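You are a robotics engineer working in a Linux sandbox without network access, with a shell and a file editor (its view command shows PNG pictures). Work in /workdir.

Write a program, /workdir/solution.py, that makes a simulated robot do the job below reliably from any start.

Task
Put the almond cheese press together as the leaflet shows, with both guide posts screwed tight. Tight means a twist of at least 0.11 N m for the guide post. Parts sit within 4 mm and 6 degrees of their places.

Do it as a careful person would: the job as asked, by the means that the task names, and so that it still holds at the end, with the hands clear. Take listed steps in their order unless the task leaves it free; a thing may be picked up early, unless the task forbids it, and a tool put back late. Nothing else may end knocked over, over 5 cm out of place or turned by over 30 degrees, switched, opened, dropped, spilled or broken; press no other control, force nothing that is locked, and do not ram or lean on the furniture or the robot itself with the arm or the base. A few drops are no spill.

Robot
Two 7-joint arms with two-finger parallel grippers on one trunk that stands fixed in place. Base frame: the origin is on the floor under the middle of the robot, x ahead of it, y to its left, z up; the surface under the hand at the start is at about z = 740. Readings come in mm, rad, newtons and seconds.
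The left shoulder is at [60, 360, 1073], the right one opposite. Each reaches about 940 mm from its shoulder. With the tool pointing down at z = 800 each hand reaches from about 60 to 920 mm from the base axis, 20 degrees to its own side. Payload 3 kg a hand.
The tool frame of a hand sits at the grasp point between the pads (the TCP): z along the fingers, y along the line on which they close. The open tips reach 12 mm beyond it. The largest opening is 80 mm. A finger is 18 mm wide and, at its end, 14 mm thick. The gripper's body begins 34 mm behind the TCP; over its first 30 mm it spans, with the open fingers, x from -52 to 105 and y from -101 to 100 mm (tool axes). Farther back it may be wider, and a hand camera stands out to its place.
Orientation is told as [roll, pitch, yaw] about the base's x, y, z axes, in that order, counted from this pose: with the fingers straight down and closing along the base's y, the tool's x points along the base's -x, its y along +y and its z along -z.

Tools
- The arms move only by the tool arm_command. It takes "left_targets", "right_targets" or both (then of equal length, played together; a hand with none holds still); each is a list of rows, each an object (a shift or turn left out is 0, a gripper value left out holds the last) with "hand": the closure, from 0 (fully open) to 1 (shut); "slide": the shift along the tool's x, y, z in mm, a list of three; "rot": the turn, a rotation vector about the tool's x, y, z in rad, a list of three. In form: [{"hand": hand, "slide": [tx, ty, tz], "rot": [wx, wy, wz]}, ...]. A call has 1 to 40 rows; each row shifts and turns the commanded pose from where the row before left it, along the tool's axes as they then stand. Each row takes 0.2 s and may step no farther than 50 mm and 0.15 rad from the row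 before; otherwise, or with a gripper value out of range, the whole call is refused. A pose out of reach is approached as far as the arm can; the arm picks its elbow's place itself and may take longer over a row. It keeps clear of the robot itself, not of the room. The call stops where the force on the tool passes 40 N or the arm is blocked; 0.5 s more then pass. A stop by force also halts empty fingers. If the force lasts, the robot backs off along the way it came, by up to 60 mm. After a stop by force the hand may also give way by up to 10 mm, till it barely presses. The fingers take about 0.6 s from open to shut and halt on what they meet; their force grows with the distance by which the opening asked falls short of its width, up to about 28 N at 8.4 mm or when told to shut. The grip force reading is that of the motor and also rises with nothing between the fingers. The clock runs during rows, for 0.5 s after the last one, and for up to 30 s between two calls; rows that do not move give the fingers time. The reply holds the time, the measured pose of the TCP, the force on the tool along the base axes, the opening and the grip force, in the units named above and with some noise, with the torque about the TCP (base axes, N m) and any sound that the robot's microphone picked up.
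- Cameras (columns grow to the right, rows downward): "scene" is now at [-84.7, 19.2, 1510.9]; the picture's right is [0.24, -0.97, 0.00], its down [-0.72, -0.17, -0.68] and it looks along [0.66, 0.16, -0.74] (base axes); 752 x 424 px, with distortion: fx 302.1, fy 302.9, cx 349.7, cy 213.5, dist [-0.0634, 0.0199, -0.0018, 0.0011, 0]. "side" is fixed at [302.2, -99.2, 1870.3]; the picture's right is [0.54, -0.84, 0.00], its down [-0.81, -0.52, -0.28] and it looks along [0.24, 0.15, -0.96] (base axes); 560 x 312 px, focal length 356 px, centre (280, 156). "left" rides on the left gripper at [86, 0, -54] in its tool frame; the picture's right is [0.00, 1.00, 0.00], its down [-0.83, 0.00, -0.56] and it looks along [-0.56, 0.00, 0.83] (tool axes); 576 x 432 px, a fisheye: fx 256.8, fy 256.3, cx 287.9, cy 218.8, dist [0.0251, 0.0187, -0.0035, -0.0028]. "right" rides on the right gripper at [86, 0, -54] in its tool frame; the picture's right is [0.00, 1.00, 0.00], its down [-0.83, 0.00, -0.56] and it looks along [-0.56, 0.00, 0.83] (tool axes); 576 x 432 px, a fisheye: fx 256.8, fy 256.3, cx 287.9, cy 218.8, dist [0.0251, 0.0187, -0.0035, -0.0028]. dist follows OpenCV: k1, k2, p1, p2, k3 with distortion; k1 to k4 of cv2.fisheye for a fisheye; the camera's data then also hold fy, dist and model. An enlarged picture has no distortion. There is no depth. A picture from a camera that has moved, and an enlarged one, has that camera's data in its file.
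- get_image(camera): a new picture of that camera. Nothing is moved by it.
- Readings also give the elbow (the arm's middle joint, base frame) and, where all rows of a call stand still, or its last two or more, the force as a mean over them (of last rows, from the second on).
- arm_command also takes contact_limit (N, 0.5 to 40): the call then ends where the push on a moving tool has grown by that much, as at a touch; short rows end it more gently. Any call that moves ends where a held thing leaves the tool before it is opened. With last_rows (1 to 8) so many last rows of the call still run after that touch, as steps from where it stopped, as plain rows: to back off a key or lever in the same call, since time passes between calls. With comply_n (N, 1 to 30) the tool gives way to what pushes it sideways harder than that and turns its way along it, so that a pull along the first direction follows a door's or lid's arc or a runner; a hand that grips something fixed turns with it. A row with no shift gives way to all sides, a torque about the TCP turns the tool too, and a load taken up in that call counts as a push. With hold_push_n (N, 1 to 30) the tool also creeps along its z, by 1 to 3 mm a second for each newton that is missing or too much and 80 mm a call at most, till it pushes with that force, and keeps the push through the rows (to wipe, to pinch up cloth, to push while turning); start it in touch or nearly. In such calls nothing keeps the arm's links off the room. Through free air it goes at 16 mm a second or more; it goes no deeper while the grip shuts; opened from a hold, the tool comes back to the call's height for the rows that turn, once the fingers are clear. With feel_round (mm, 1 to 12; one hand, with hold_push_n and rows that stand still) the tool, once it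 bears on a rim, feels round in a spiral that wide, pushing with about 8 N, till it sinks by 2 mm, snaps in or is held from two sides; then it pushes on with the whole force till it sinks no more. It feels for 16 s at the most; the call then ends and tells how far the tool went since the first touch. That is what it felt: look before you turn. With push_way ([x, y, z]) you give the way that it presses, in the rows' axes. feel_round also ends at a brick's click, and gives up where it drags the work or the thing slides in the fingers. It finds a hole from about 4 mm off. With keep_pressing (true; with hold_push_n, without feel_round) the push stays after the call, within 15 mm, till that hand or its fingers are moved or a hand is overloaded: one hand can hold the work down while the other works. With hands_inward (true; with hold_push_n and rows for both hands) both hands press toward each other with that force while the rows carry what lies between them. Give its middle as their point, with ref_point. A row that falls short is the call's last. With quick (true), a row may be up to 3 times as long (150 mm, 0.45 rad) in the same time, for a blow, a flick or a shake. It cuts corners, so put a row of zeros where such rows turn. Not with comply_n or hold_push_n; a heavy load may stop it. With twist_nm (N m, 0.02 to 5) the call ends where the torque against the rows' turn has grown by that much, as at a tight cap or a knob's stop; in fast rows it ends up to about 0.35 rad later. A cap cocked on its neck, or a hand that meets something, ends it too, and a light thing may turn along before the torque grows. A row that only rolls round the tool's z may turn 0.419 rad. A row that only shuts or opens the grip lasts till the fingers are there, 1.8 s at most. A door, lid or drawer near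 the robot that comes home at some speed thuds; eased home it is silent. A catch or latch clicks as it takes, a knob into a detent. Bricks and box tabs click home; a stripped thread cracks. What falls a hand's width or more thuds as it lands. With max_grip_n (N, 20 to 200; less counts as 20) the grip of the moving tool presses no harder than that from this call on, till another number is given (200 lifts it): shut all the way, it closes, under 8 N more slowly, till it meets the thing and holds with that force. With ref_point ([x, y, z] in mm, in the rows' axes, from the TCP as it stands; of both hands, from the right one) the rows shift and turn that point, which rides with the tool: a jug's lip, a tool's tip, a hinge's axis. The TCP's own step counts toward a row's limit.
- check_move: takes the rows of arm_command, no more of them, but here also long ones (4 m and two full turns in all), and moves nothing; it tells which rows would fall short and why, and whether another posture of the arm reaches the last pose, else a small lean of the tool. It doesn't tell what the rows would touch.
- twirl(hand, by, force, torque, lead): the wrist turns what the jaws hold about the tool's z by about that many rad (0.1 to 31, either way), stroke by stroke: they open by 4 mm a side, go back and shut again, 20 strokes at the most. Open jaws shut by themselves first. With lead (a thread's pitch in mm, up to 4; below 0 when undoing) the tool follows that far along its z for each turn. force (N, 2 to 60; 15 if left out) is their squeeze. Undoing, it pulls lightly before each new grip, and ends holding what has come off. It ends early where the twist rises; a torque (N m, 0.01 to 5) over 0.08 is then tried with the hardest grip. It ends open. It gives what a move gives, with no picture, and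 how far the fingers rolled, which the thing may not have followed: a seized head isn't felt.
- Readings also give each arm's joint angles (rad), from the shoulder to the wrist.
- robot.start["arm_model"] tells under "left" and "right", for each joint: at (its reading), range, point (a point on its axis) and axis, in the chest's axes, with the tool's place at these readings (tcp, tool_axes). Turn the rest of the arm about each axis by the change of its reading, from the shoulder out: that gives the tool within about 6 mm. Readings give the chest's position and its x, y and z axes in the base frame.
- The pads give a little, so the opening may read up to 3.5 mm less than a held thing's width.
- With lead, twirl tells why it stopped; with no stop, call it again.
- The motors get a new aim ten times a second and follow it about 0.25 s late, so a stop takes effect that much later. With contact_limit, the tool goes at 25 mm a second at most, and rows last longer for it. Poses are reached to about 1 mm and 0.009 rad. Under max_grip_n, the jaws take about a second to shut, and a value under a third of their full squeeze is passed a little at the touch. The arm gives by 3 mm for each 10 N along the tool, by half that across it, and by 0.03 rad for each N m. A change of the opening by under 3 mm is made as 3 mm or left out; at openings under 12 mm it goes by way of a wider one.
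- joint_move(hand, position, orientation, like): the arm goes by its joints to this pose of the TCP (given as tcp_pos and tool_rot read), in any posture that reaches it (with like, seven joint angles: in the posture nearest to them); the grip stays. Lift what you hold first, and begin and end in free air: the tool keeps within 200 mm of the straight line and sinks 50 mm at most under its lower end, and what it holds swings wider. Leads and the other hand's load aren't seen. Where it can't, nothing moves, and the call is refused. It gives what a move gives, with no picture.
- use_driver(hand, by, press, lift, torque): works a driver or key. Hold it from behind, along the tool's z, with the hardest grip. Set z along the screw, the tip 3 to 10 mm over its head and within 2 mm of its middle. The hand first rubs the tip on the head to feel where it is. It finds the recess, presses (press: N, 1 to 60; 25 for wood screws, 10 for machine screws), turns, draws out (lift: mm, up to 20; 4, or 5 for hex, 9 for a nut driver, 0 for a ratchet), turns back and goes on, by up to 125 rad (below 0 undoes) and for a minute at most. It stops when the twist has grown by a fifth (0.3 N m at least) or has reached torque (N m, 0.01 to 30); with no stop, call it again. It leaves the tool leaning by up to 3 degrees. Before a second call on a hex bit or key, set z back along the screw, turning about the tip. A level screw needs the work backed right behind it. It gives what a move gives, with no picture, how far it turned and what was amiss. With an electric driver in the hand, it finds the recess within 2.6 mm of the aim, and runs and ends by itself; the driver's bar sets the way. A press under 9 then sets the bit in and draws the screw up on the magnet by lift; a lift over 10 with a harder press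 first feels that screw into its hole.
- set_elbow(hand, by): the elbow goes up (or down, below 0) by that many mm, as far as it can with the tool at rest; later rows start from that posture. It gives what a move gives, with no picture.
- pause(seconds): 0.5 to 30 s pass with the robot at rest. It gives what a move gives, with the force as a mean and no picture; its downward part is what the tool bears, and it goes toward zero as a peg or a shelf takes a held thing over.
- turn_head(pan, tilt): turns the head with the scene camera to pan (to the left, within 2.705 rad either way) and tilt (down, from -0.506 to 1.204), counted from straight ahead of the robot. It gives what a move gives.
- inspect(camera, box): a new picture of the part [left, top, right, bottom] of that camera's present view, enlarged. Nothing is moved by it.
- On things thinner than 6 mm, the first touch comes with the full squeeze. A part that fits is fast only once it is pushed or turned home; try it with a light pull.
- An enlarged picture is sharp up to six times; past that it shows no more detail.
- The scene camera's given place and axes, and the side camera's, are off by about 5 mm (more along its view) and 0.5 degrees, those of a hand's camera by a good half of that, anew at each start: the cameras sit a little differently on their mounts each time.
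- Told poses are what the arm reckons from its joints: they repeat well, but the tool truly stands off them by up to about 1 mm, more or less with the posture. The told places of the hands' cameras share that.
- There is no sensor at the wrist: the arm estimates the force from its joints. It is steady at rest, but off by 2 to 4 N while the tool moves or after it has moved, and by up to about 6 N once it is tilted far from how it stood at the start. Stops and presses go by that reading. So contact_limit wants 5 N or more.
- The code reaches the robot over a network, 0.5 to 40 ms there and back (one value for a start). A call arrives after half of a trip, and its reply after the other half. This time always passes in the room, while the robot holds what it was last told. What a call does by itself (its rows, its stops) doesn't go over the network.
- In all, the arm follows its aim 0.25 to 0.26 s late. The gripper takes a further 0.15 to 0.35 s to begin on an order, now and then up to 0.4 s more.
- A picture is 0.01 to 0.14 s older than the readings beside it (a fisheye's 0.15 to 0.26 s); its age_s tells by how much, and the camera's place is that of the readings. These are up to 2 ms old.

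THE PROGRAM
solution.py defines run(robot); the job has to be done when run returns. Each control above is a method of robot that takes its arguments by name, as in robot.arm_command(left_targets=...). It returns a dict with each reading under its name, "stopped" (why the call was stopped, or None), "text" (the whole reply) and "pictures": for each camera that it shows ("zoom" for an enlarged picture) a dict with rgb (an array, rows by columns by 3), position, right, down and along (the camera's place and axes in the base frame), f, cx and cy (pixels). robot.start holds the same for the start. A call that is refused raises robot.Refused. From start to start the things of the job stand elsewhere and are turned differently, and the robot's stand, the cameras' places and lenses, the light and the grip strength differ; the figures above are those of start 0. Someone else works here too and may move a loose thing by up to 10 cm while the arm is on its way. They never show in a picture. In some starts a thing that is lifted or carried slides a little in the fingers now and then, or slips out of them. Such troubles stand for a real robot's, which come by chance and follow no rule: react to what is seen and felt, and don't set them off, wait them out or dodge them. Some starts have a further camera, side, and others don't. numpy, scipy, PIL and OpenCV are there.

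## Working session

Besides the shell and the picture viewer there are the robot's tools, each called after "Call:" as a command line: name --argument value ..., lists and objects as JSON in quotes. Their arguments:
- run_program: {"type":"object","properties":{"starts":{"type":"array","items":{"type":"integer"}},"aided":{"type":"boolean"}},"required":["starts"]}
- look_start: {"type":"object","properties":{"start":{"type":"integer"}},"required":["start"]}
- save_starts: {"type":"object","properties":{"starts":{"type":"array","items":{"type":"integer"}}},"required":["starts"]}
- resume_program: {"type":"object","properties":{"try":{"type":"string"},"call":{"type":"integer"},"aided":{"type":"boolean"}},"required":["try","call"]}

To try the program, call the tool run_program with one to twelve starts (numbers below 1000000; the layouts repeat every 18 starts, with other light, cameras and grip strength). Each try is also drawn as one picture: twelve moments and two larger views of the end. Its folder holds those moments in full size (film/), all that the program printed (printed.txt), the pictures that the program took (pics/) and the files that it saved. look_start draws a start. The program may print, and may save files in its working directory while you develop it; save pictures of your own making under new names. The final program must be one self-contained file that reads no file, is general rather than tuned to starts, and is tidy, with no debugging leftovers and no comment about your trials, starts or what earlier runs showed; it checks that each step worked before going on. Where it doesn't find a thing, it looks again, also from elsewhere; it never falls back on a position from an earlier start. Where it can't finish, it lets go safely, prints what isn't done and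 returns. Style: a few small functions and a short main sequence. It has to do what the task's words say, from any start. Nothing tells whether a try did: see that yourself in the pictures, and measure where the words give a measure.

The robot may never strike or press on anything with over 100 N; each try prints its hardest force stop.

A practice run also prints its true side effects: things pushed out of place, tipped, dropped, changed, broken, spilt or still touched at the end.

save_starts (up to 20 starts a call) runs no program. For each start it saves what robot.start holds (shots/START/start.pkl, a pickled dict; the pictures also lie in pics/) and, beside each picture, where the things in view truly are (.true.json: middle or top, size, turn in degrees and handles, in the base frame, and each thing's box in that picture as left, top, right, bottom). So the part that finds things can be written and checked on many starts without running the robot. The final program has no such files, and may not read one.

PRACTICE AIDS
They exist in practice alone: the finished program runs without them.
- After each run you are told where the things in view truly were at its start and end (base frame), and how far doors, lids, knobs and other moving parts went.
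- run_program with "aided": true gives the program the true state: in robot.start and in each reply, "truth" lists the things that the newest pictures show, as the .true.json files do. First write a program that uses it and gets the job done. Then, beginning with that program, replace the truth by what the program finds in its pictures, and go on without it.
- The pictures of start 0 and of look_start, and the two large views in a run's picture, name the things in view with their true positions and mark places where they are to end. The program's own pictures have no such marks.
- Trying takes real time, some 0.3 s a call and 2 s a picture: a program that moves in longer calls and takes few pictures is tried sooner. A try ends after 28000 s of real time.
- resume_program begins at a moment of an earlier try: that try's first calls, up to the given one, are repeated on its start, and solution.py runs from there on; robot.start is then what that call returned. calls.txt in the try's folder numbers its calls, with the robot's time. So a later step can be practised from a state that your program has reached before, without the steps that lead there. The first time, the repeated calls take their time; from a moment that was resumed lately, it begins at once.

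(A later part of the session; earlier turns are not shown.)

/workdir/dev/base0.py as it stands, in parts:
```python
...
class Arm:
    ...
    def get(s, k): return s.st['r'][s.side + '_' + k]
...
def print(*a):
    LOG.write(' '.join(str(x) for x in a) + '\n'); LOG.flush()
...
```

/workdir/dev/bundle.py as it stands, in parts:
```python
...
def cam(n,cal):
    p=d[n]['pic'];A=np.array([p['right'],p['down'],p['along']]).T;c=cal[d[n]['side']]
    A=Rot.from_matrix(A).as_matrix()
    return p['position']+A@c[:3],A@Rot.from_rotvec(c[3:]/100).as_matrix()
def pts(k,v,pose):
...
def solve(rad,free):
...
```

```bash
cd /workdir/dev; cat > a_geom.py <<'EOF'
"""Assemble the almond cheese press: posts, tray, moulds, followers, board, weights, tie bar.

Every part is a model of upright prisms. The models are matched to the pictures to find,
grip, seat and check the parts, and they keep the hands clear of everything else.
Lengths are in mm, angles in rad, poses are 4x4 matrices in the robot's base frame.
"""
import itertools
from collections import namedtuple
from functools import lru_cache

import cv2
import numpy as np
from numpy.linalg import inv, norm
from scipy.spatial.transform import Rotation

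TABLE = 740.0


# ---------------------------------------------------------------- geometry

def pose(x=0.0, y=0.0, z=0.0, yaw=0.0, pitch=0.0, roll=0.0):
    T = np.eye(4)
    T[:3, :3] = Rotation.from_euler("xyz", [roll, pitch, yaw]).as_matrix()
    T[:3, 3] = x, y, z
    return T


def twist(v):
    """The pose made of a shift v[:3] and a rotation vector v[3:]."""
    T = np.eye(4)
    T[:3, :3] = Rotation.from_rotvec(v[3:]).as_matrix()
    T[:3, 3] = v[:3]
    return T


def carry(T, points):
    return points @ T[:3, :3].T + T[:3, 3]


def heading(T):
    return np.arctan2(T[1, 0], T[0, 0])


def lean(T):
    return np.arccos(np.clip(T[2, 2], -1, 1))


def wrap(angle):
    return (angle + np.pi) % (2 * np.pi) - np.pi


Prism = namedtuple("Prism", "length width low high corner x y", defaults=(6.0, 0.0, 0.0))


def rod(diameter, low, high, x=0.0):
    return Prism(diameter, diameter, low, high, diameter / 2, x)


def pair(diameter, low, high, x):
    return [rod(diameter, low, high, x), rod(diameter, low, high, -x)]


SOLIDS = {
    "base": [Prism(244, 112, 0, 26), Prism(170, 97.4, 26, 30.6), *pair(8, 26, 38, 100)],
    "post": [rod(20, 0, 151.5), rod(12, 151.5, 167)],
    "tray": [Prism(153, 78.6, 0, 24, 7.2)],
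    "mould": [rod(58, 0, 55)],
    "follower": [rod(49, 1, 10.5), rod(24, 10.5, 74.5)],
    "board": [Prism(240, 52, 0, 16), *pair(10, 16, 41, 48)],
    "weight": [rod(54, 0.5, 30.5)],
    "bar": [Prism(232, 30, 0, 16)],
    "stand": [Prism(120, 60, 0, 14)],
    "leaflet": [Prism(420, 303, -4, 0, 0.5, 0, 151.5)],
}
HOLES = {
    "base": [Prism(155.5, 81.5, 30.6, 30.6, 0.5)],
    "mould": [rod(53.2, 55, 55)],
    "board": pair(22, 16, 16, 100),
    "weight": [rod(11.2, 30.5, 30.5)],
    "bar": pair(13, 16, 16, 100),
}


class Thing:
    def __init__(self, kind, T, solids=None):
        self.kind, self.T = kind, T
        self.solids = solids or SOLIDS[kind]

    def at(self, T):
        return Thing(self.kind, T, self.solids)

    @property
    def xy(self):
        return self.T[:2, 3]

    def distance(self, points):
        """Signed distance of the points from the thing's surface."""
        p = carry(inv(self.T), points)
        best = np.full(len(p), np.inf)
        for s in self.solids:
            u = np.abs(p[:, 0] - s.x) - s.length / 2 + s.corner
            v = np.abs(p[:, 1] - s.y) - s.width / 2 + s.corner
            side = np.hypot(np.maximum(u, 0), np.maximum(v, 0)) + np.minimum(np.maximum(u, v), 0) - s.corner
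            end = np.maximum(s.low - p[:, 2], p[:, 2] - s.high)
            best = np.minimum(best, np.hypot(np.maximum(side, 0), np.maximum(end, 0))
                              + np.minimum(np.maximum(side, end), 0))
        return best

    def hides(self, points, eye, margin):
        """Whether the thing, grown by margin, lies between each point and the eye."""
        p, e = carry(inv(self.T), points), carry(inv(self.T), eye)
        start, step = p @ FACES.T, (e - p) @ FACES.T + 1e-9
        hidden = np.zeros(len(p), bool)
        for s in self.solids:
            t = (extent(s) + margin - start) / step
            hidden |= np.where(step < 0, t, 0).max(1).clip(0) < np.where(step > 0, t, 1).min(1).clip(max=1)
        return hidden

    def surface(self):
        return carry(self.T, np.vstack([skin(s) for s in self.solids]))


FACES = np.array([[np.cos(a), np.sin(a), 0] for a in np.arange(32) * np.pi / 16] + [[0, 0, 1], [0, 0, -1]])


@lru_cache(None)
def extent(s):
    """How far the prism reaches along each of FACES."""
    flat = FACES[:-2, :2]
    side = flat @ [s.x, s.y] + np.abs(flat) @ [s.length / 2 - s.corner, s.width / 2 - s.corner] + s.corner
    return np.r_[side, s.high, -s.low]


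@lru_cache(None)
def outline(s, spacing=4.0):
    """Points round a prism's cross section, in order, with their outward normals."""
    points, normals = [], []
    half = np.array([s.length, s.width]) / 2 - s.corner
    arc = max(2, round(s.corner * np.pi / 2 / spacing), 0 if half.any() or spacing > 4 else 6)
    corners = half * [[1, 1], [-1, 1], [-1, -1], [1, -1], [1, 1]]
    for k, (a, b) in enumerate(zip(corners, corners[1:])):
        count = round(norm(b - a) / spacing / 1.5)
        angles = np.pi / 2 * (k + np.r_[(np.arange(arc) + 0.5) / arc, np.ones(count)])
        share = np.r_[np.zeros(arc), (np.arange(count) + 0.5) / max(count, 1)]
        normals.append(np.c_[np.cos(angles), np.sin(angles), 0 * angles])
        points.append(np.c_[a + share[:, None] * (b - a) + [s.x, s.y], 0 * share] + s.corner * normals[-1])
    return np.vstack(points), np.vstack(normals)


@lru_cache(None)
def skin(s):
    """Points about 12 mm apart on a prism's surface."""
    ring = outline(s, 9.0)[0]
    levels = np.linspace(s.low, s.high, 2 + int((s.high - s.low) / 14))
    middle = np.array([s.x, s.y, 0])
    caps = [middle + (ring[::2] - middle) * k + [0, 0, z] for k in (0.2, 0.6) for z in (s.low, s.high)]
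    return np.vstack([ring + [0, 0, z] for z in levels] + caps)


def edges(things, eye, others=()):
    """The points of the things' edges and silhouettes that the eye sees, with their directions."""
    points, ways = [], []
    for thing in things:
        e = carry(inv(thing.T), eye)
        p, w = [], []
        for s in thing.solids + HOLES.get(thing.kind, []):
            ring, normals = outline(s)
            for z in {s.low, s.high}:
                p.append(ring + [0, 0, z])
                w.append(np.cross([0, 0, 1], normals))
            facing = ((e - ring) * normals).sum(1)
            levels = np.arange(s.low + 2, s.high - 1, 3.0)[:, None] * [0, 0, 1]
            for i in np.flatnonzero(facing * np.roll(facing, 1) < 0):
                share = facing[i] / (facing[i] - facing[i - 1])
                bulge = s.corner * (1 / norm((normals[i] + normals[i - 1]) / 2) - 1) * 4 * share * (1 - share)
                p.append(ring[i] + share * (ring[i - 1] - ring[i]) + bulge * normals[i] + levels)
                w.append(0 * levels + [0, 0, 1])
        points.append(carry(thing.T, np.vstack(p)))
        ways.append(np.vstack(w) @ thing.T[:3, :3].T)
    points, ways = np.vstack(points), np.vstack(ways)
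    for group, margin in ((things, -0.35), (others, 2.0)):
        for thing in group:
            seen = ~thing.hides(points, eye, margin)
            points, ways = points[seen], ways[seen]
    return points, ways


EOF
cat > b_vision.py <<'EOF'
# ---------------------------------------------------------------- pictures

def camera_pose(pic):
    T = np.eye(4)
    T[:3, :3] = Rotation.from_matrix(np.array([pic["right"], pic["down"], pic["along"]]).T).as_matrix()
    T[:3, 3] = pic["position"]
    return T


def pixels(pic, camera, points):
    """Where points appear in a picture with the lens of pic, taken from the pose camera."""
    x, y, z = np.moveaxis(carry(inv(camera), points), -1, 0)
    if pic.get("model") == "fisheye":
        radius = np.hypot(x, y) + 1e-9
        angle = np.arctan2(radius, z)
        scale = angle * np.polyval([*pic["dist"][::-1], 1], angle ** 2) / radius
    else:
        scale = 1 / np.maximum(z, 1.0)
        if "dist" in pic:
            scale = scale * np.polyval([*pic["dist"][1::-1], 1], (x * x + y * y) * scale ** 2)
    return np.stack([pic["f"] * x * scale + pic["cx"], pic.get("fy", pic["f"]) * y * scale + pic["cy"]], -1)


def sample(image, uv):
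    """Interpolated values of an image at a 2-D array of pixels, 0 outside it."""
    uv = uv.astype(np.float32)
    return np.concatenate([cv2.remap(image, part, None, cv2.INTER_LINEAR)
                           for part in np.array_split(uv, 1 + len(uv) // 30000)])


OPPONENT = np.array([[1 / 3, 1 / 3, 1 / 3], [2, -2, 0], [0.5, 0.5, -1]], np.float32)


class View:
    """A picture, the pose of its camera and the robot's own parts that may block it."""

    def __init__(self, pic, correction=np.eye(4), blockers=()):
        self.pic, self.T, self.blockers = pic, camera_pose(pic) @ correction, list(blockers)
        self.eye = self.T[:3, 3]
        logs = np.log(pic["rgb"].astype(np.float32) + 20)
        self.colour = cv2.GaussianBlur(logs @ OPPONENT.T, (0, 0), 1.0)
        gx, gy = (cv2.Sobel(self.colour, -1, *d, scale=1 / 8) for d in ((1, 0), (0, 1)))
        strength = np.sqrt((gx * gx + gy * gy).sum(2, keepdims=True))
        doubled = np.dstack([(gx * gx - gy * gy).sum(2), 2 * (gx * gy).sum(2)])
        self.orientation = doubled / (strength ** 2 + 0.035 ** 2)

    def pixels(self, points):
        return pixels(self.pic, self.T, points)

    def pixel_size(self, points):
        return norm(points - self.eye, axis=-1) / self.pic["f"]

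    def contains(self, uv):
        return ((uv > 3) & (uv < np.array(self.colour.shape[1::-1]) - 4)).all(-1)

    def edges(self, things, others=()):
        """Visible edge points, their pixels and the normals of the edges in the picture."""
        points, ways = edges(things, self.eye, self.blockers + list(others))
        uv = self.pixels(points)
        along = self.pixels(points + 0.1 * ways) - uv
        normals = along[:, ::-1] * [1, -1] / (norm(along, axis=1, keepdims=True) + 1e-9)
        inside = self.contains(uv)
        return points[inside], uv[inside], normals[inside]

    def agreement(self, uv, normals, blur):
        """For each row of pixels: how well the picture's edges run the way the model's do."""
        field = cv2.GaussianBlur(self.orientation, (0, 0), max(blur, 0.3))
        x, y = normals.T
        return (sample(field, uv) * np.c_[x * x - y * y, 2 * x * y]).sum(2).mean(1)

    def match(self, things, others, radius):
        """For each visible edge point: its normal, the nearest clear edge along it, and if there is one."""
        points, uv, normals = self.edges(things, others)
        if len(points) == 0:
            return points, normals, uv, np.zeros(0, bool)
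        steps = np.linspace(-1, 1, 41)
        span = np.maximum(radius / self.pixel_size(points), 2.0)
        line = uv[:, None] + (span[:, None] * steps)[..., None] * normals[:, None]
        half = 0.8 * normals[:, None]
        change = norm(sample(self.colour, line + half) - sample(self.colour, line - half), axis=2)
        peaks = np.pad((change[:, 1:-1] >= change[:, :-2]) & (change[:, 1:-1] > change[:, 2:]), ((0, 0), (1, 1)))
        merit = change * peaks * np.exp(-steps ** 2)
        return points, normals, line[np.arange(len(uv)), merit.argmax(1)], merit.max(1) > 0.03


def shifted(things, move):
    return [t.at(move @ t.T) for t in things]


def search(view, things, frame, grid, others=(), step=1.5):
    """The move, among the twists of the grid about frame, that lays the things best on the picture."""
    points, _, normals = view.edges(things, others)
    if len(points) < 10:
        return np.eye(4)
    keep = slice(None, None, 1 + len(points) // 200)
    local = carry(inv(frame), points[keep])
    turned = np.einsum("gij,pj->gpi", Rotation.from_rotvec(grid[:, 3:]).as_matrix(), local)
    uv = view.pixels(carry(frame, turned + grid[:, None, :3]))
    scores = view.agreement(uv, normals[keep], 0.5 * step / view.pixel_size(points).mean())
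    return frame @ twist(grid[scores.argmax()]) @ inv(frame)


def grid_of(*axes):
    """All twists with each component within (limit, step), or 0 where the axis is given as 0."""
    ranges = [np.arange(-a[0], a[0] + 1e-6, a[1]) if a else [0.0] for a in axes]
    return np.array(list(itertools.product(*ranges)))


def refine(views, things, frame, sigma, others=(), radii=(2.5, 1.2, 0.7), mount=np.zeros(6)):
    """Fit a rigid group of things to the pictures' edges.

    sigma and mount tell how far the group (about frame) and the camera may be off.
    Returns the group's move, the camera's correction and the share of the edges that were found.
    """
    scale, x = np.r_[sigma, mount], np.zeros(12)

    def unpack(x):
        return frame @ twist(x[:6] * scale[:6]) @ inv(frame), twist(x[6:] * scale[6:])

    for radius in radii:
        move, fix = unpack(x)
        found = [View.match(corrected(v, fix), shifted(things, move), others, radius) for v in views]
        back = inv(move)

        def gaps(x):
            move, fix = unpack(x)
            return np.concatenate([((pixels(v.pic, v.T @ fix, carry(move @ back, p)) - hit) * n).sum(1)
                                   * v.pixel_size(p) for v, (p, n, hit, _) in zip(views, found)])

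        valid = np.concatenate([f[3] for f in found])
        if valid.sum() < 10:
            return np.eye(4), np.eye(4), 0.0
        start, gap = x, gaps(x)
        slope = np.array([(gaps(x + 1e-3 * e) - gap) * 1e3 if s else 0 * gap for e, s in zip(np.eye(12), scale)]).T
        for _ in range(5):
            error = gap + slope @ (x - start)
            weight = valid / (1 + (4 * error / radius) ** 2) * 600 * len(views) / len(gap)
            x = x - np.linalg.solve(slope.T @ (weight[:, None] * slope) + np.eye(12), slope.T @ (weight * error) + x)
    size = np.concatenate([v.pixel_size(f[0]) for v, f in zip(views, found)])
    return *unpack(x), float(np.mean(valid & (np.abs(gaps(x)) < np.maximum(0.4, 0.8 * size))))


def corrected(view, fix):
    other = copy.copy(view)
    other.T = view.T @ fix
    other.eye = other.T[:3, 3]
    return other


EOF
sed -i 's/^import itertools/import copy\nimport itertools/' a_geom.py
cat > common.py <<'EOF'
import json, glob, pickle, time, sys
NAMES={'press base':'base','drip tray':'tray','cheese mould':'mould','follower':'follower','iron weight':'weight','pressing board':'board','tie bar':'bar','guide post':'post','peg block':'stand','cheese press leaflet':'leaflet'}
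def load(*files):
    g={}
    exec(''.join(open('/workdir/dev/'+f).read() for f in files), g)
    return g
def truth(n):
    things={}
    for f in glob.glob(f'/workdir/shots/{n%18}/pics/*.true.json'):
        for t in json.load(open(f))['things']:
            if t['name'] in NAMES: things[(t['name'],tuple(t['centre']))]=t
    return list(things.values())
EOF
cat > t_col.py <<'EOF'
from common import *
globals().update(load('a_geom.py','b_vision.py'))
stats={}
for f in sorted(glob.glob('/workdir/runs/007_start*/shots.pkl')):
    n=int(f.split('start')[1].split('/')[0]); d=pickle.load(open(f,'rb'))
    ths=[]
    for t in truth(n):
        k=NAMES[t['name']]; T=pose(*t['centre'][:2],t['foot_top_z'][0],np.radians(t['yaw']))
        if k=='leaflet': T=T@pose(0,-96.5,2,roll=np.radians(60))
        ths.append(Thing(k,T))
    for key in 'abrl':
        v=View(d[key]); c=v.colour
        G=np.array([[x,y,TABLE] for x in range(400,900,20) for y in range(-350,550,20)],float); uv=v.pixels(G); uv=uv[v.contains(uv)]
        cc=sample(c,uv[:,None])[:,0]; ref=np.median(cc,0)
        out=[]
        for t in ths:
            if not v.contains(v.pixels(t.T[:3,3])) : continue
            oth=[o for o in ths if o is not t]
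            if key in 'lr' and (carry(inv(v.T),t.T[:3,3])[1]>60 or norm(v.pixels(t.T[:3,3])-[288,218])>240): continue
            M=search(v,[t],t.T,grid_of((21,3),(21,3),0,0,0,0),oth,3)
            t2=t.at(M@t.T); M2,_,q=refine([v],[t2],t2.T,[5,5,.5,0,0,.03],oth,(4,2))
            t2=t2.at(M2@t2.T); P=t2.surface(); P=P[~t2.hides(P,v.eye,-.5)]
            mid=P.mean(0); P=P+0.15*(mid-P)
            col=sample(c,v.pixels(P)[:,None])[:,0]-ref
            stats.setdefault((t.kind,key in 'ab'),[]).append(np.r_[np.median(col,0),np.percentile(col[:,0],[20,80]),q])
            if t.kind in('leaflet','base'): out.append((t.kind,(t2.xy-t.xy).round().tolist(),round(q,2)))
        stats.setdefault(('table',key in 'ab'),[]).append(np.r_[np.percentile(cc-ref,[15,70],axis=0).T.ravel()])
        stats.setdefault(('ref',key in 'ab'),[]).append(ref)
        if key=='a': print(n,out)
np.set_printoptions(precision=2,suppress=True,linewidth=200)
for k in sorted(stats):
    a=np.array(stats[k]); print(k,len(a),np.percentile(a,3,0),np.median(a,0),np.percentile(a,97,0))
EOF
time python3 t_col.py
```

```text
19 [('base', [-1.0, 8.0], 0.89), ('leaflet', [-1.0, 8.0], 0.99)]
20 [('base', [5.0, 3.0], 0.89)]
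21 [('base', [22.0, -0.0], 0.57), ('leaflet', [10.0, -2.0], 0.84)]
22 [('base', [2.0, -1.0], 0.8)]
23 [('base', [-10.0, 3.0], 0.75)]
24 [('base', [-4.0, 21.0], 0.84)]
25 [('base', [4.0, -5.0], 0.82)]
26 [('base', [12.0, -11.0], 0.81), ('leaflet', [6.0, -12.0], 0.87)]
27 [('base', [3.0, -13.0], 0.79)]
29 [('base', [21.0, 7.0], 0.49)]
32 [('base', [-6.0, 1.0], 0.76)]
34 [('base', [18.0, 10.0], 0.69)]
('bar', False) 19 [ 0.2   0.55  0.25 -0.17  0.28  0.86] [0.33 0.59 0.29 0.13 0.39 0.97] [0.53 0.65 0.33 0.39 0.6  1.  ]
('bar', True) 24 [ 0.38  0.57  0.28 -0.19  0.46  0.83] [ 0.47  0.62  0.32 -0.08  0.55  0.99] [0.55 0.64 0.33 0.42 0.63 1.  ]
('base', False) 23 [0.2  0.61 0.31 0.03 0.33 0.7 ] [0.35 0.64 0.33 0.16 0.45 0.75] [0.46 0.66 0.34 0.3  0.54 0.82]
('base', True) 24 [0.3  0.64 0.33 0.06 0.44 0.48] [0.38 0.65 0.34 0.15 0.5  0.78] [0.48 0.67 0.35 0.24 0.59 0.89]
('board', False) 11 [ 0.14  0.65  0.35 -0.19  0.22  0.84] [ 0.18  0.68  0.37 -0.05  0.26  0.92] [0.27 0.68 0.38 0.04 0.34 0.97]
('board', True) 24 [ 0.03  0.69  0.37 -0.48  0.13  0.55] [ 0.12  0.71  0.39 -0.28  0.21  0.88] [ 0.21  0.73  0.41 -0.11  0.3   0.93]
('follower', False) 29 [-0.5   0.54  0.13 -1.24 -0.39  0.8 ] [-0.32  0.65  0.24 -0.48 -0.13  0.9 ] [-0.11  0.7   0.27 -0.27  0.11  0.96]
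('follower', True) 36 [-0.5   0.69  0.25 -0.64 -0.35  0.82] [-0.38  0.72  0.27 -0.53 -0.2   0.91] [-0.26  0.74  0.29 -0.43 -0.04  0.94]
('leaflet', False) 3 [ 0.67  0.25 -0.    0.08  0.8   0.79] [0.69 0.26 0.   0.13 0.81 0.92] [0.76 0.26 0.01 0.27 0.82 0.96]
('leaflet', True) 6 [-4.63  0.16 -0.17 -4.67  0.71  0.83] [ 0.05  0.27 -0.01 -4.58  0.73  0.86] [ 0.18  0.31 -0.   -4.42  0.81  0.99]
('mould', False) 41 [ 0.19  0.21 -0.02 -0.35  0.32  0.65] [0.4  0.24 0.   0.21 0.56 0.73] [0.53 0.26 0.03 0.37 0.71 0.88]
('mould', True) 44 [ 0.26  0.23 -0.01 -4.6   0.42  0.58] [0.38 0.25 0.   0.21 0.52 0.78] [0.46 0.26 0.01 0.28 0.59 0.87]
('post', False) 25 [ 0.    0.53  0.29 -0.08  0.08  0.75] [0.15 0.59 0.32 0.04 0.26 0.87] [0.29 0.63 0.36 0.15 0.46 0.94]
('post', True) 46 [-3.58  0.23 -0.07 -4.46  0.12  0.77] [0.23 0.61 0.32 0.07 0.31 0.87] [0.33 0.64 0.34 0.18 0.4  0.98]
('ref', False) 24 [ 4.33 -0.32  0.06] [ 4.47 -0.16  0.16] [ 4.67 -0.09  0.21]
('ref', True) 24 [ 4.37 -0.31  0.03] [ 4.57 -0.16  0.17] [ 4.83 -0.1   0.2 ]
('stand', False) 14 [ 0.01  0.62  0.35 -0.31  0.13  0.86] [ 0.15  0.66  0.37 -0.13  0.26  0.97] [0.31 0.69 0.38 0.11 0.37 1.  ]
('stand', True) 21 [ 0.    0.69  0.39 -0.32  0.2   0.53] [ 0.19  0.71  0.41 -0.23  0.28  0.96] [ 0.25  0.72  0.42 -0.14  0.38  0.99]
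('table', False) 24 [-0.29  0.07 -0.05  0.05 -0.02  0.01] [-0.19  0.12 -0.04  0.14 -0.02  0.02] [-0.12  0.19 -0.03  0.23 -0.01  0.02]
('table', True) 24 [-0.22  0.05 -0.05  0.04 -0.02  0.01] [-0.17  0.08 -0.04  0.22 -0.01  0.01] [-0.13  0.13 -0.03  0.27 -0.01  0.03]
('tray', False) 15 [ 0.06  0.19 -0.09 -0.32  0.26  0.62] [ 0.4   0.24 -0.    0.11  0.54  0.7 ] [1.   0.26 0.02 0.58 1.18 0.85]
('tray', True) 21 [ 0.15  0.23 -0.   -4.51  0.36  0.53] [ 0.24  0.25  0.01 -0.05  0.45  0.75] [0.32 0.27 0.02 0.05 0.53 0.89]
('weight', False) 35 [-0.71  0.19 -0.05 -0.89 -0.52  0.83] [-0.48  0.2  -0.04 -0.74 -0.31  0.93] [-0.25  0.23 -0.02 -0.54 -0.16  0.98]
('weight', True) 36 [-0.83  0.19 -0.06 -0.96 -0.48  0.5 ] [-0.64  0.22 -0.04 -0.79 -0.39  0.95] [-0.53  0.24 -0.03 -0.69 -0.22  0.99]
real	0m7.234s
user	0m7.207s
sys	0m0.145s
```

```bash
cd /workdir/dev; cat > c_find.py <<'EOF'
# ---------------------------------------------------------------- finding things

UPRIGHT = pose(z=TABLE)
COUNT = {"leaflet": 1, "base": 1, "board": 1, "bar": 1, "stand": 1, "post": 2, "tray": 1,
         "mould": 2, "follower": 2, "weight": 2}
ROUND = ("post", "mould", "follower", "weight")
RESTS = {"leaflet": [pose(z=TABLE + 2, roll=np.radians(60))], "post": [pose(z=TABLE + 14), UPRIGHT]}
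# Bounds on (brightness, redness), both counted from the table's green.
WOOD, PALE = ((-0.7, 0.42), (1.5, 1.2)), ((-0.4, 0.11), (2.0, 0.42))
COLOURS = {"leaflet": PALE, "tray": PALE, "mould": PALE,
           "follower": ((-1.5, 0.38), (0.2, 1.2)), "weight": ((-2.0, 0.06), (-0.1, 0.42))}
AREA = np.stack(np.meshgrid(np.arange(260, 1021, 5.0), np.arange(-500, 701, 5.0), [0.0], indexing="ij"), -1)[:, :, 0]


def tint(view):
    """Brightness and redness of each pixel, counted from the table's green."""
    uv = view.pixels(AREA[::4, ::4].reshape(-1, 3) + [0, 0, TABLE])
    seen = sample(view.colour, uv[view.contains(uv), None])[:, 0]
    seen = seen[seen[:, 0] > 3.6]
    green = np.median(seen[seen[:, 1] <= np.percentile(seen[:, 1], 50)], axis=0)
    return (view.colour - green)[..., :2]


def silhouettes(view, things):
    mask = np.zeros(view.colour.shape[:2], np.uint8)
    for thing in things:
        for s in thing.solids:
            uv = view.pixels(carry(thing.T, skin(s))).clip(-3000, 3000)
            cv2.fillConvexPoly(mask, cv2.convexHull(np.int32(uv.round())), 1)
    return mask


def guesses(view, kind, rest, coloured):
    """Rough poses of a kind of thing, from its colour and its edges: (score, pose)."""
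    found = []
    model = Thing(kind, rest)
    body = model.surface()
    body = body[np.linspace(0, len(body) - 1, 40).astype(int)]
    body += 0.15 * (body.mean(0) - body)
    turns = {"leaflet": np.radians(np.arange(-110, -69, 2.0))}.get(kind, np.radians(np.arange(0, 180, 4.0)))
    if kind in ROUND:
        turns = [0.0] if lean(rest) < 0.1 else np.radians(np.arange(0, 360, 6.0))
    for yaw in turns:
        points = carry(pose(yaw=yaw), body)
        cells = AREA.reshape(-1, 3)
        for probes, share in ((points.mean(0, keepdims=True), 0.2), (points[::5], 0.4), (points, 0.55)):
            if len(cells):
                cells = cells[sample(coloured, view.pixels(cells[:, None] + probes)).mean(1) > share]
        patches = (cells[:, :2] // 70) @ [100, 1]
        for patch in np.unique(patches):
            near = cells[patches == patch]
            middle = near.mean(0)
            rim, _, normals = view.edges([model.at(pose(*middle, yaw) @ rest)])
            if len(rim) > 30:
                keep = slice(None, None, 1 + len(rim) // 120)
                scores = view.agreement(view.pixels(rim[keep] + (near - middle)[:, None]), normals[keep],
                                        2.0 / view.pixel_size(middle + rest[:3, 3]))
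                found.append((scores.max(), pose(*near[scores.argmax()], yaw) @ rest))
    return found


def settle(view, things, others, reach=6.0, turn=0.05):
    """Fit things that rest on something level: they can shift and turn about the upright."""
    frame = pose(*things[0].T[:3, 3])
    step = max(1.5, reach / 20)
    turns = 0 if things[0].kind in ROUND and lean(things[0].T) < 0.1 else (turn, min(turn, step / 100))
    things = shifted(things, search(view, things, frame, grid_of((reach, step), (reach, step), 0, 0, 0, turns),
                                    others, step))
    move, _, quality = refine([view], things, pose(*things[0].T[:3, 3]), [3, 3, 1, 0, 0, 0.03], others,
                              (1.5 * step, 1.2, 0.7))
    return shifted(things, move), quality


def overlap(a, b):
    return a.distance(b.surface()).min() < -4 or b.distance(a.surface()).min() < -4


def detect(views, kind, known, wanted, rests=None):
    """Up to wanted things of a kind that lie about on the table and are not among the known ones."""
    low, high = COLOURS.get(kind, WOOD)
    candidates = []
    for view in views:
        colour = tint(view)
        coloured = ((colour > low) & (colour < high)).all(2) & ~silhouettes(view, known).astype(bool)
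        coloured = cv2.blur(coloured.astype(np.float32), (5, 5))
        for rest in rests or RESTS.get(kind, [UPRIGHT]):
            candidates += [(score, T, view) for score, T in guesses(view, kind, rest, coloured)]
    fits = []
    for score, T, view in sorted(candidates, key=lambda c: -c[0])[:10]:
        (thing,), quality = settle(view, [Thing(kind, T)], known)
        points, uv, normals = view.edges([thing], known)
        whole = len(edges([thing], view.eye)[0])
        if len(points) > 0.4 * whole and quality > 0.5:
            fits.append((view.agreement(uv[None], normals, 0.7)[0] * (len(points) / whole) ** 0.3, quality, thing))
    found = []
    for score, quality, thing in sorted(fits, key=lambda f: -f[0]):
        if score > 0.2 and not any(overlap(thing, other) for other in known + found):
            thing.score = (round(score, 2), round(quality, 2))
            found.append(thing)
    return found[:wanted]


EOF
cat > t_det.py <<'EOF'
from common import *
globals().update(load('a_geom.py','b_vision.py','c_find.py'))
keys=sys.argv[1]
for f in sorted(glob.glob('/workdir/runs/007_start*/shots.pkl'))[int(sys.argv[2])::2]:
    n=int(f.split('start')[1].split('/')[0]); d=pickle.load(open(f,'rb'))
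    views=[View(d[k]) for k in keys]; known=[]; s=''; t0=time.time()
    tr=truth(n); off=None
    for kind,c in COUNT.items():
        t1=time.time(); got=detect(views,kind,known,5); known+=got[:c]
        s+=' %s(%.0fs):'%(kind[:3],time.time()-t1)
        for i,g in enumerate(got):
            cand=[np.array(t['centre'][:2]) for t in tr if NAMES[t['name']]==kind]
            e=min([g.xy-p for p in cand],key=norm) if cand and kind!='leaflet' else np.zeros(2)
            if kind=='base' and i==0: off=e
            s+=' %s%.2f/%.2f/%.0f'%('' if i<c else 'x',*g.score,norm(e-off) if off is not None else 0)
        if len(got)<c: s+=' MISSING'
    print(n,'%.0fs'%(time.time()-t0),s,flush=True)
EOF
export OMP_NUM_THREADS=1; (python3 t_det.py ab 0 & python3 t_det.py ab 1; wait)
```

```text
20 16s  lea(2s): 0.37/0.54/0 x0.37/0.54/0 x0.36/0.52/0 x0.32/0.51/0 bas(4s): 0.70/0.84/0 x0.70/0.87/0 x0.70/0.89/0 x0.70/0.88/0 x0.70/0.88/0 boa(3s): 0.29/0.63/505 x0.29/0.63/505 bar(2s): 0.91/1.00/1 x0.91/1.00/1 x0.91/1.00/1 x0.88/1.00/1 x0.88/1.00/1 sta(2s): MISSING pos(0s): 0.65/0.89/3 0.64/0.89/3 x0.64/0.81/22 x0.63/0.83/22 x0.49/0.52/47 tra(4s): 0.68/0.70/1 x0.67/0.72/2 x0.67/0.73/1 x0.67/0.70/2 x0.66/0.68/1 mou(0s): 0.88/0.72/2 0.88/0.72/1 x0.88/0.81/2 x0.88/0.76/2 x0.88/0.78/2 fol(0s): 0.83/0.94/3 0.83/0.94/3 x0.82/0.94/2 x0.82/0.94/2 x0.81/0.96/2 wei(0s): 0.74/0.94/4 0.74/0.92/4 x0.74/0.92/4 x0.74/0.90/4 x0.57/0.80/3
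19 23s  lea(2s): 0.74/0.99/0 x0.74/0.99/0 x0.74/0.98/0 x0.74/0.99/0 x0.74/0.98/0 bas(6s): 0.71/0.86/0 x0.70/0.86/0 x0.70/0.88/0 x0.70/0.88/0 x0.70/0.89/0 boa(4s): 0.65/0.87/0 x0.65/0.88/0 x0.65/0.88/0 x0.64/0.84/1 x0.64/0.88/0 bar(3s): 0.92/1.00/0 x0.92/1.00/0 x0.91/0.99/0 x0.91/0.99/1 x0.44/0.51/466 sta(2s): 0.79/0.92/1 x0.79/0.95/1 x0.79/0.93/1 x0.79/0.92/1 x0.77/0.79/0 pos(0s): 0.64/0.89/1 0.64/0.89/1 x0.63/0.91/1 x0.56/0.70/23 x0.56/0.68/24 tra(5s): 0.65/0.73/1 mou(0s): 0.89/0.75/1 0.88/0.74/1 x0.88/0.76/1 x0.88/0.77/1 x0.87/0.74/1 fol(0s): 0.77/0.92/1 0.77/0.91/1 x0.77/0.91/1 x0.77/0.90/1 x0.73/0.92/2 wei(0s): 0.80/0.98/1 0.80/0.98/1 x0.79/0.97/1 x0.79/0.96/1 x0.76/0.93/1
22 23s  lea(2s): 0.74/0.98/0 x0.74/0.99/0 x0.74/0.99/0 x0.74/0.99/0 x0.74/0.99/0 bas(6s): 0.71/0.75/0 x0.71/0.77/0 x0.70/0.76/0 x0.70/0.79/1 boa(4s): 0.60/0.86/1 x0.60/0.87/1 x0.60/0.87/1 x0.59/0.92/1 x0.59/0.91/1 bar(3s): 0.91/0.99/3 x0.91/0.99/3 x0.91/0.99/3 x0.91/1.00/3 sta(2s): 0.78/0.93/2 x0.78/0.93/2 x0.78/0.92/2 x0.78/0.93/2 x0.72/0.95/2 pos(0s): 0.66/0.92/5 0.66/0.89/6 x0.65/0.88/4 x0.64/0.89/4 x0.63/0.91/4 tra(4s): 0.70/0.73/3 x0.70/0.77/3 x0.69/0.71/3 mou(0s): 0.89/0.79/2 0.89/0.78/2 x0.87/0.78/2 x0.86/0.75/3 x0.86/0.83/3 fol(0s): 0.76/0.91/1 0.76/0.89/1 x0.76/0.88/1 x0.76/0.86/2 x0.74/0.91/1 wei(0s): 0.80/0.96/2 0.79/0.98/2 x0.74/0.95/1 x0.74/0.94/1 x0.73/0.95/1
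21 21s  lea(1s): 0.60/0.95/0 x0.60/0.90/0 x0.59/0.87/0 x0.59/0.82/0 x0.59/0.80/0 bas(6s): 0.55/0.50/0 x0.54/0.53/1 x0.53/0.55/2 boa(4s): 0.54/0.68/3 x0.54/0.61/3 x0.54/0.64/3 x0.54/0.59/3 x0.54/0.66/3 bar(3s): 0.73/0.85/7 x0.73/0.86/8 x0.72/0.84/7 x0.72/0.84/8 x0.47/0.59/488 sta(2s): 0.74/0.65/9 x0.74/0.65/9 x0.74/0.70/9 x0.74/0.68/9 x0.73/0.66/9 pos(0s): 0.65/0.85/38 0.65/0.72/38 x0.65/0.80/39 x0.65/0.68/38 x0.63/0.87/17 tra(3s): 0.61/0.76/9 x0.61/0.73/9 x0.59/0.64/10 mou(0s): 0.86/0.63/5 0.85/0.60/9 x0.85/0.76/11 x0.72/0.67/5 x0.25/0.58/873 fol(0s): 0.77/0.94/8 0.76/0.91/8 x0.74/0.88/8 x0.74/0.89/8 x0.42/0.52/610 wei(0s): 0.77/0.88/11 0.76/0.88/6 x0.75/0.93/5
24 14s  lea(1s): 0.27/0.52/0 bas(3s): 0.69/0.83/0 x0.69/0.84/0 x0.68/0.82/0 x0.68/0.83/0 boa(2s): 0.25/0.53/537 bar(2s): 0.90/0.99/0 x0.90/0.99/0 x0.90/1.00/0 x0.90/1.00/0 x0.90/1.00/0 sta(2s): 0.79/0.95/3 x0.79/0.95/3 x0.78/0.91/3 x0.78/0.94/3 x0.77/0.93/3 pos(0s): 0.63/0.86/3 0.61/0.85/3 x0.58/0.59/49 x0.58/0.64/47 x0.55/0.65/46 tra(3s): 0.74/0.83/1 x0.74/0.80/2 x0.73/0.87/2 x0.73/0.81/2 x0.73/0.84/1 mou(0s): 0.89/0.76/2 0.88/0.73/2 x0.88/0.78/0 x0.88/0.76/0 x0.81/0.79/1 fol(0s): 0.74/0.90/3 0.72/0.89/4 x0.71/0.88/4 x0.28/0.51/945 x0.22/0.62/885 wei(0s): 0.73/0.89/3 0.71/0.97/4 x0.71/0.98/3 x0.68/0.88/2
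23 19s  lea(2s): 0.70/0.97/0 x0.70/0.94/0 x0.70/0.93/0 x0.70/0.92/0 x0.70/0.94/0 bas(5s): 0.69/0.67/0 x0.69/0.69/0 x0.68/0.72/0 x0.68/0.70/0 x0.68/0.71/0 boa(3s): 0.65/0.81/2 x0.65/0.82/2 x0.64/0.80/2 x0.64/0.84/2 x0.64/0.83/2 bar(2s): 0.90/0.95/2 x0.90/0.90/2 x0.90/0.88/1 x0.89/0.88/1 x0.89/0.93/2 sta(2s): 0.77/0.93/2 x0.77/0.93/3 x0.77/0.94/2 x0.77/0.92/2 x0.77/0.94/2 pos(0s): 0.65/0.91/7 0.64/0.90/7 x0.62/0.85/5 x0.60/0.87/6 tra(4s): 0.70/0.79/3 x0.70/0.76/3 x0.70/0.79/3 x0.68/0.81/1 x0.68/0.82/1 mou(0s): 0.88/0.75/3 0.88/0.73/3 x0.87/0.77/4 x0.87/0.78/4 x0.87/0.78/4 fol(0s): 0.78/0.93/2 0.78/0.91/2 x0.78/0.90/3 x0.77/0.91/2 x0.75/0.79/5 wei(0s): 0.77/0.98/1 0.77/0.96/1 x0.77/0.96/1 x0.76/0.98/2 x0.72/0.95/5
26 19s  lea(2s): 0.65/0.93/0 x0.65/0.93/0 x0.65/0.93/0 x0.65/0.92/0 x0.65/0.92/0 bas(5s): 0.69/0.81/0 x0.68/0.79/0 x0.68/0.81/0 x0.67/0.82/0 x0.67/0.80/1 boa(3s): 0.64/0.94/1 x0.64/0.95/1 x0.64/0.95/1 x0.64/0.97/1 x0.64/0.96/1 bar(2s): 0.94/1.00/1 x0.94/1.00/1 x0.93/1.00/1 x0.93/1.00/1 x0.44/0.51/500 sta(2s): 0.75/0.96/2 x0.75/0.95/1 x0.75/0.92/2 x0.75/0.97/1 x0.75/0.96/1 pos(0s): 0.68/0.89/20 0.67/0.92/20 x0.67/0.86/17 x0.67/0.90/2 x0.67/0.92/2 tra(4s): 0.75/0.85/2 x0.74/0.90/2 x0.74/0.89/2 x0.72/0.73/2 x0.71/0.87/2 mou(0s): 0.87/0.74/1 0.87/0.74/0 x0.71/0.76/1 x0.26/0.52/857 fol(0s): 0.73/0.94/2 0.72/0.92/2 x0.71/0.89/3 x0.42/0.58/864 x0.20/0.53/833 wei(0s): 0.73/0.94/1 0.71/0.87/0
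25 28s  lea(1s): MISSING bas(7s): 0.70/0.79/0 x0.70/0.81/0 x0.70/0.80/0 x0.70/0.80/0 x0.70/0.81/0 boa(5s): 0.57/0.93/3 x0.57/0.92/3 x0.57/0.93/3 x0.57/0.90/2 x0.57/0.91/2 bar(4s): 0.90/0.99/2 x0.90/0.99/2 x0.90/0.98/2 x0.90/0.98/2 x0.77/0.56/1 sta(4s): 0.76/0.95/4 x0.76/0.97/4 x0.76/0.94/4 x0.76/0.93/4 x0.75/0.97/4 pos(0s): 0.67/0.91/25 0.67/0.93/3 x0.65/0.90/25 x0.65/0.90/4 x0.64/0.87/24 tra(5s): 0.67/0.78/2 x0.67/0.84/2 x0.66/0.74/2 x0.66/0.72/2 x0.65/0.71/2 mou(0s): 0.88/0.86/4 0.88/0.86/3 x0.87/0.83/4 x0.87/0.83/4 x0.87/0.89/2 fol(0s): 0.76/0.89/7 0.76/0.90/7 x0.75/0.89/7 x0.75/0.87/7 x0.73/0.92/6 wei(0s): 0.75/0.96/7 0.75/0.96/7 x0.73/0.96/8
29 29s  lea(1s): MISSING bas(9s): 0.61/0.58/0 x0.61/0.57/0 x0.61/0.55/0 x0.61/0.60/0 boa(6s): 0.61/0.74/4 x0.60/0.73/4 x0.60/0.74/4 x0.60/0.78/4 x0.60/0.78/4 bar(4s): 0.80/0.87/4 x0.80/0.86/4 x0.80/0.87/4 x0.80/0.86/4 sta(4s): 0.77/0.84/7 x0.77/0.90/7 x0.77/0.81/7 x0.76/0.88/7 x0.76/0.89/8 pos(0s): 0.63/0.70/55 0.61/0.86/10 x0.60/0.87/10 x0.58/0.64/55 x0.52/0.73/74 tra(5s): 0.66/0.69/12 x0.66/0.72/12 x0.66/0.72/12 x0.66/0.72/12 x0.64/0.72/12 mou(0s): 0.87/0.76/13 0.86/0.59/10 fol(0s): 0.81/0.93/8 0.81/0.93/8 x0.76/0.91/5 x0.75/0.91/5 x0.41/0.57/661 wei(0s): 0.77/0.82/4 0.76/0.87/4 x0.74/0.88/8
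27 27s  lea(2s): 0.73/0.98/0 x0.73/0.98/0 x0.73/0.98/0 x0.73/0.98/0 x0.73/0.98/0 bas(7s): 0.70/0.77/0 x0.70/0.76/0 x0.70/0.78/0 x0.70/0.79/0 boa(5s): 0.66/0.93/2 x0.66/0.91/2 x0.66/0.93/2 x0.66/0.93/2 x0.64/0.90/2 bar(4s): 0.90/0.99/0 x0.90/1.00/0 x0.90/1.00/0 x0.90/0.99/0 x0.88/0.91/1 sta(3s): 0.78/0.92/3 x0.78/0.93/3 x0.78/0.92/3 x0.78/0.90/3 x0.77/0.95/3 pos(0s): 0.63/0.81/16 0.63/0.85/4 x0.63/0.85/6 x0.62/0.86/4 x0.57/0.60/42 tra(5s): 0.66/0.72/3 x0.66/0.68/4 x0.66/0.66/4 x0.66/0.67/3 x0.66/0.68/3 mou(0s): 0.88/0.77/3 0.88/0.74/1 x0.88/0.77/1 x0.75/0.78/3 fol(0s): 0.79/0.88/1 0.78/0.88/1 x0.75/0.86/1 x0.74/0.87/0 wei(0s): 0.80/0.94/2 0.80/0.95/2 x0.80/0.96/2 x0.80/0.96/2 x0.76/0.95/1
34 19s  lea(2s): 0.32/0.58/0 x0.32/0.56/0 x0.31/0.60/0 bas(6s): 0.67/0.70/0 x0.66/0.67/0 x0.66/0.69/0 x0.66/0.68/0 boa(3s): 0.63/0.90/1 x0.63/0.89/1 x0.63/0.89/1 x0.62/0.88/1 x0.62/0.90/1 bar(2s): 0.90/0.82/6 x0.90/0.80/6 x0.90/0.79/6 x0.90/0.83/6 x0.90/0.85/6 sta(2s): 0.75/0.90/2 x0.75/0.88/2 x0.75/0.90/2 x0.75/0.91/2 x0.75/0.89/2 pos(0s): 0.67/0.88/3 0.66/0.89/26 x0.65/0.79/47 x0.64/0.88/2 x0.38/0.73/30 tra(4s): 0.61/0.55/5 x0.61/0.57/5 x0.61/0.64/5 x0.61/0.69/5 x0.59/0.61/4 mou(0s): 0.87/0.75/3 0.87/0.72/3 x0.86/0.79/6 x0.73/0.73/6 fol(0s): 0.78/0.89/5 0.78/0.89/5 x0.76/0.91/4 x0.74/0.73/4 x0.73/0.94/4 wei(0s): 0.75/0.98/6 0.74/0.92/4 x0.74/0.94/4 x0.73/0.93/4 x0.73/0.89/4
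32 22s  lea(2s): 0.44/0.80/0 x0.43/0.55/0 x0.42/0.55/0 x0.42/0.55/0 x0.42/0.55/0 bas(6s): 0.69/0.75/0 x0.69/0.75/0 x0.69/0.71/0 x0.69/0.74/0 x0.69/0.72/0 boa(4s): 0.69/0.92/2 x0.69/0.92/2 x0.69/0.91/2 x0.68/0.91/2 x0.68/0.92/2 bar(3s): 0.90/0.86/2 x0.89/0.86/2 x0.89/0.91/3 x0.89/0.93/3 x0.89/0.92/3 sta(3s): 0.77/0.95/7 x0.77/0.91/7 x0.77/0.92/7 x0.77/0.89/7 x0.76/0.90/7 pos(0s): 0.64/0.82/43 0.63/0.93/6 x0.61/0.88/6 x0.61/0.93/7 x0.57/0.58/65 tra(4s): 0.68/0.80/3 x0.68/0.76/3 x0.68/0.78/3 x0.53/0.72/2 x0.53/0.73/3 mou(0s): 0.88/0.78/3 0.88/0.77/3 x0.88/0.78/3 x0.88/0.80/3 fol(0s): 0.77/0.91/4 0.76/0.89/4 x0.76/0.81/4 x0.76/0.90/4 x0.76/0.90/4 wei(0s): 0.72/0.92/3 0.71/0.83/6 x0.70/0.88/3 x0.69/0.81/5
```

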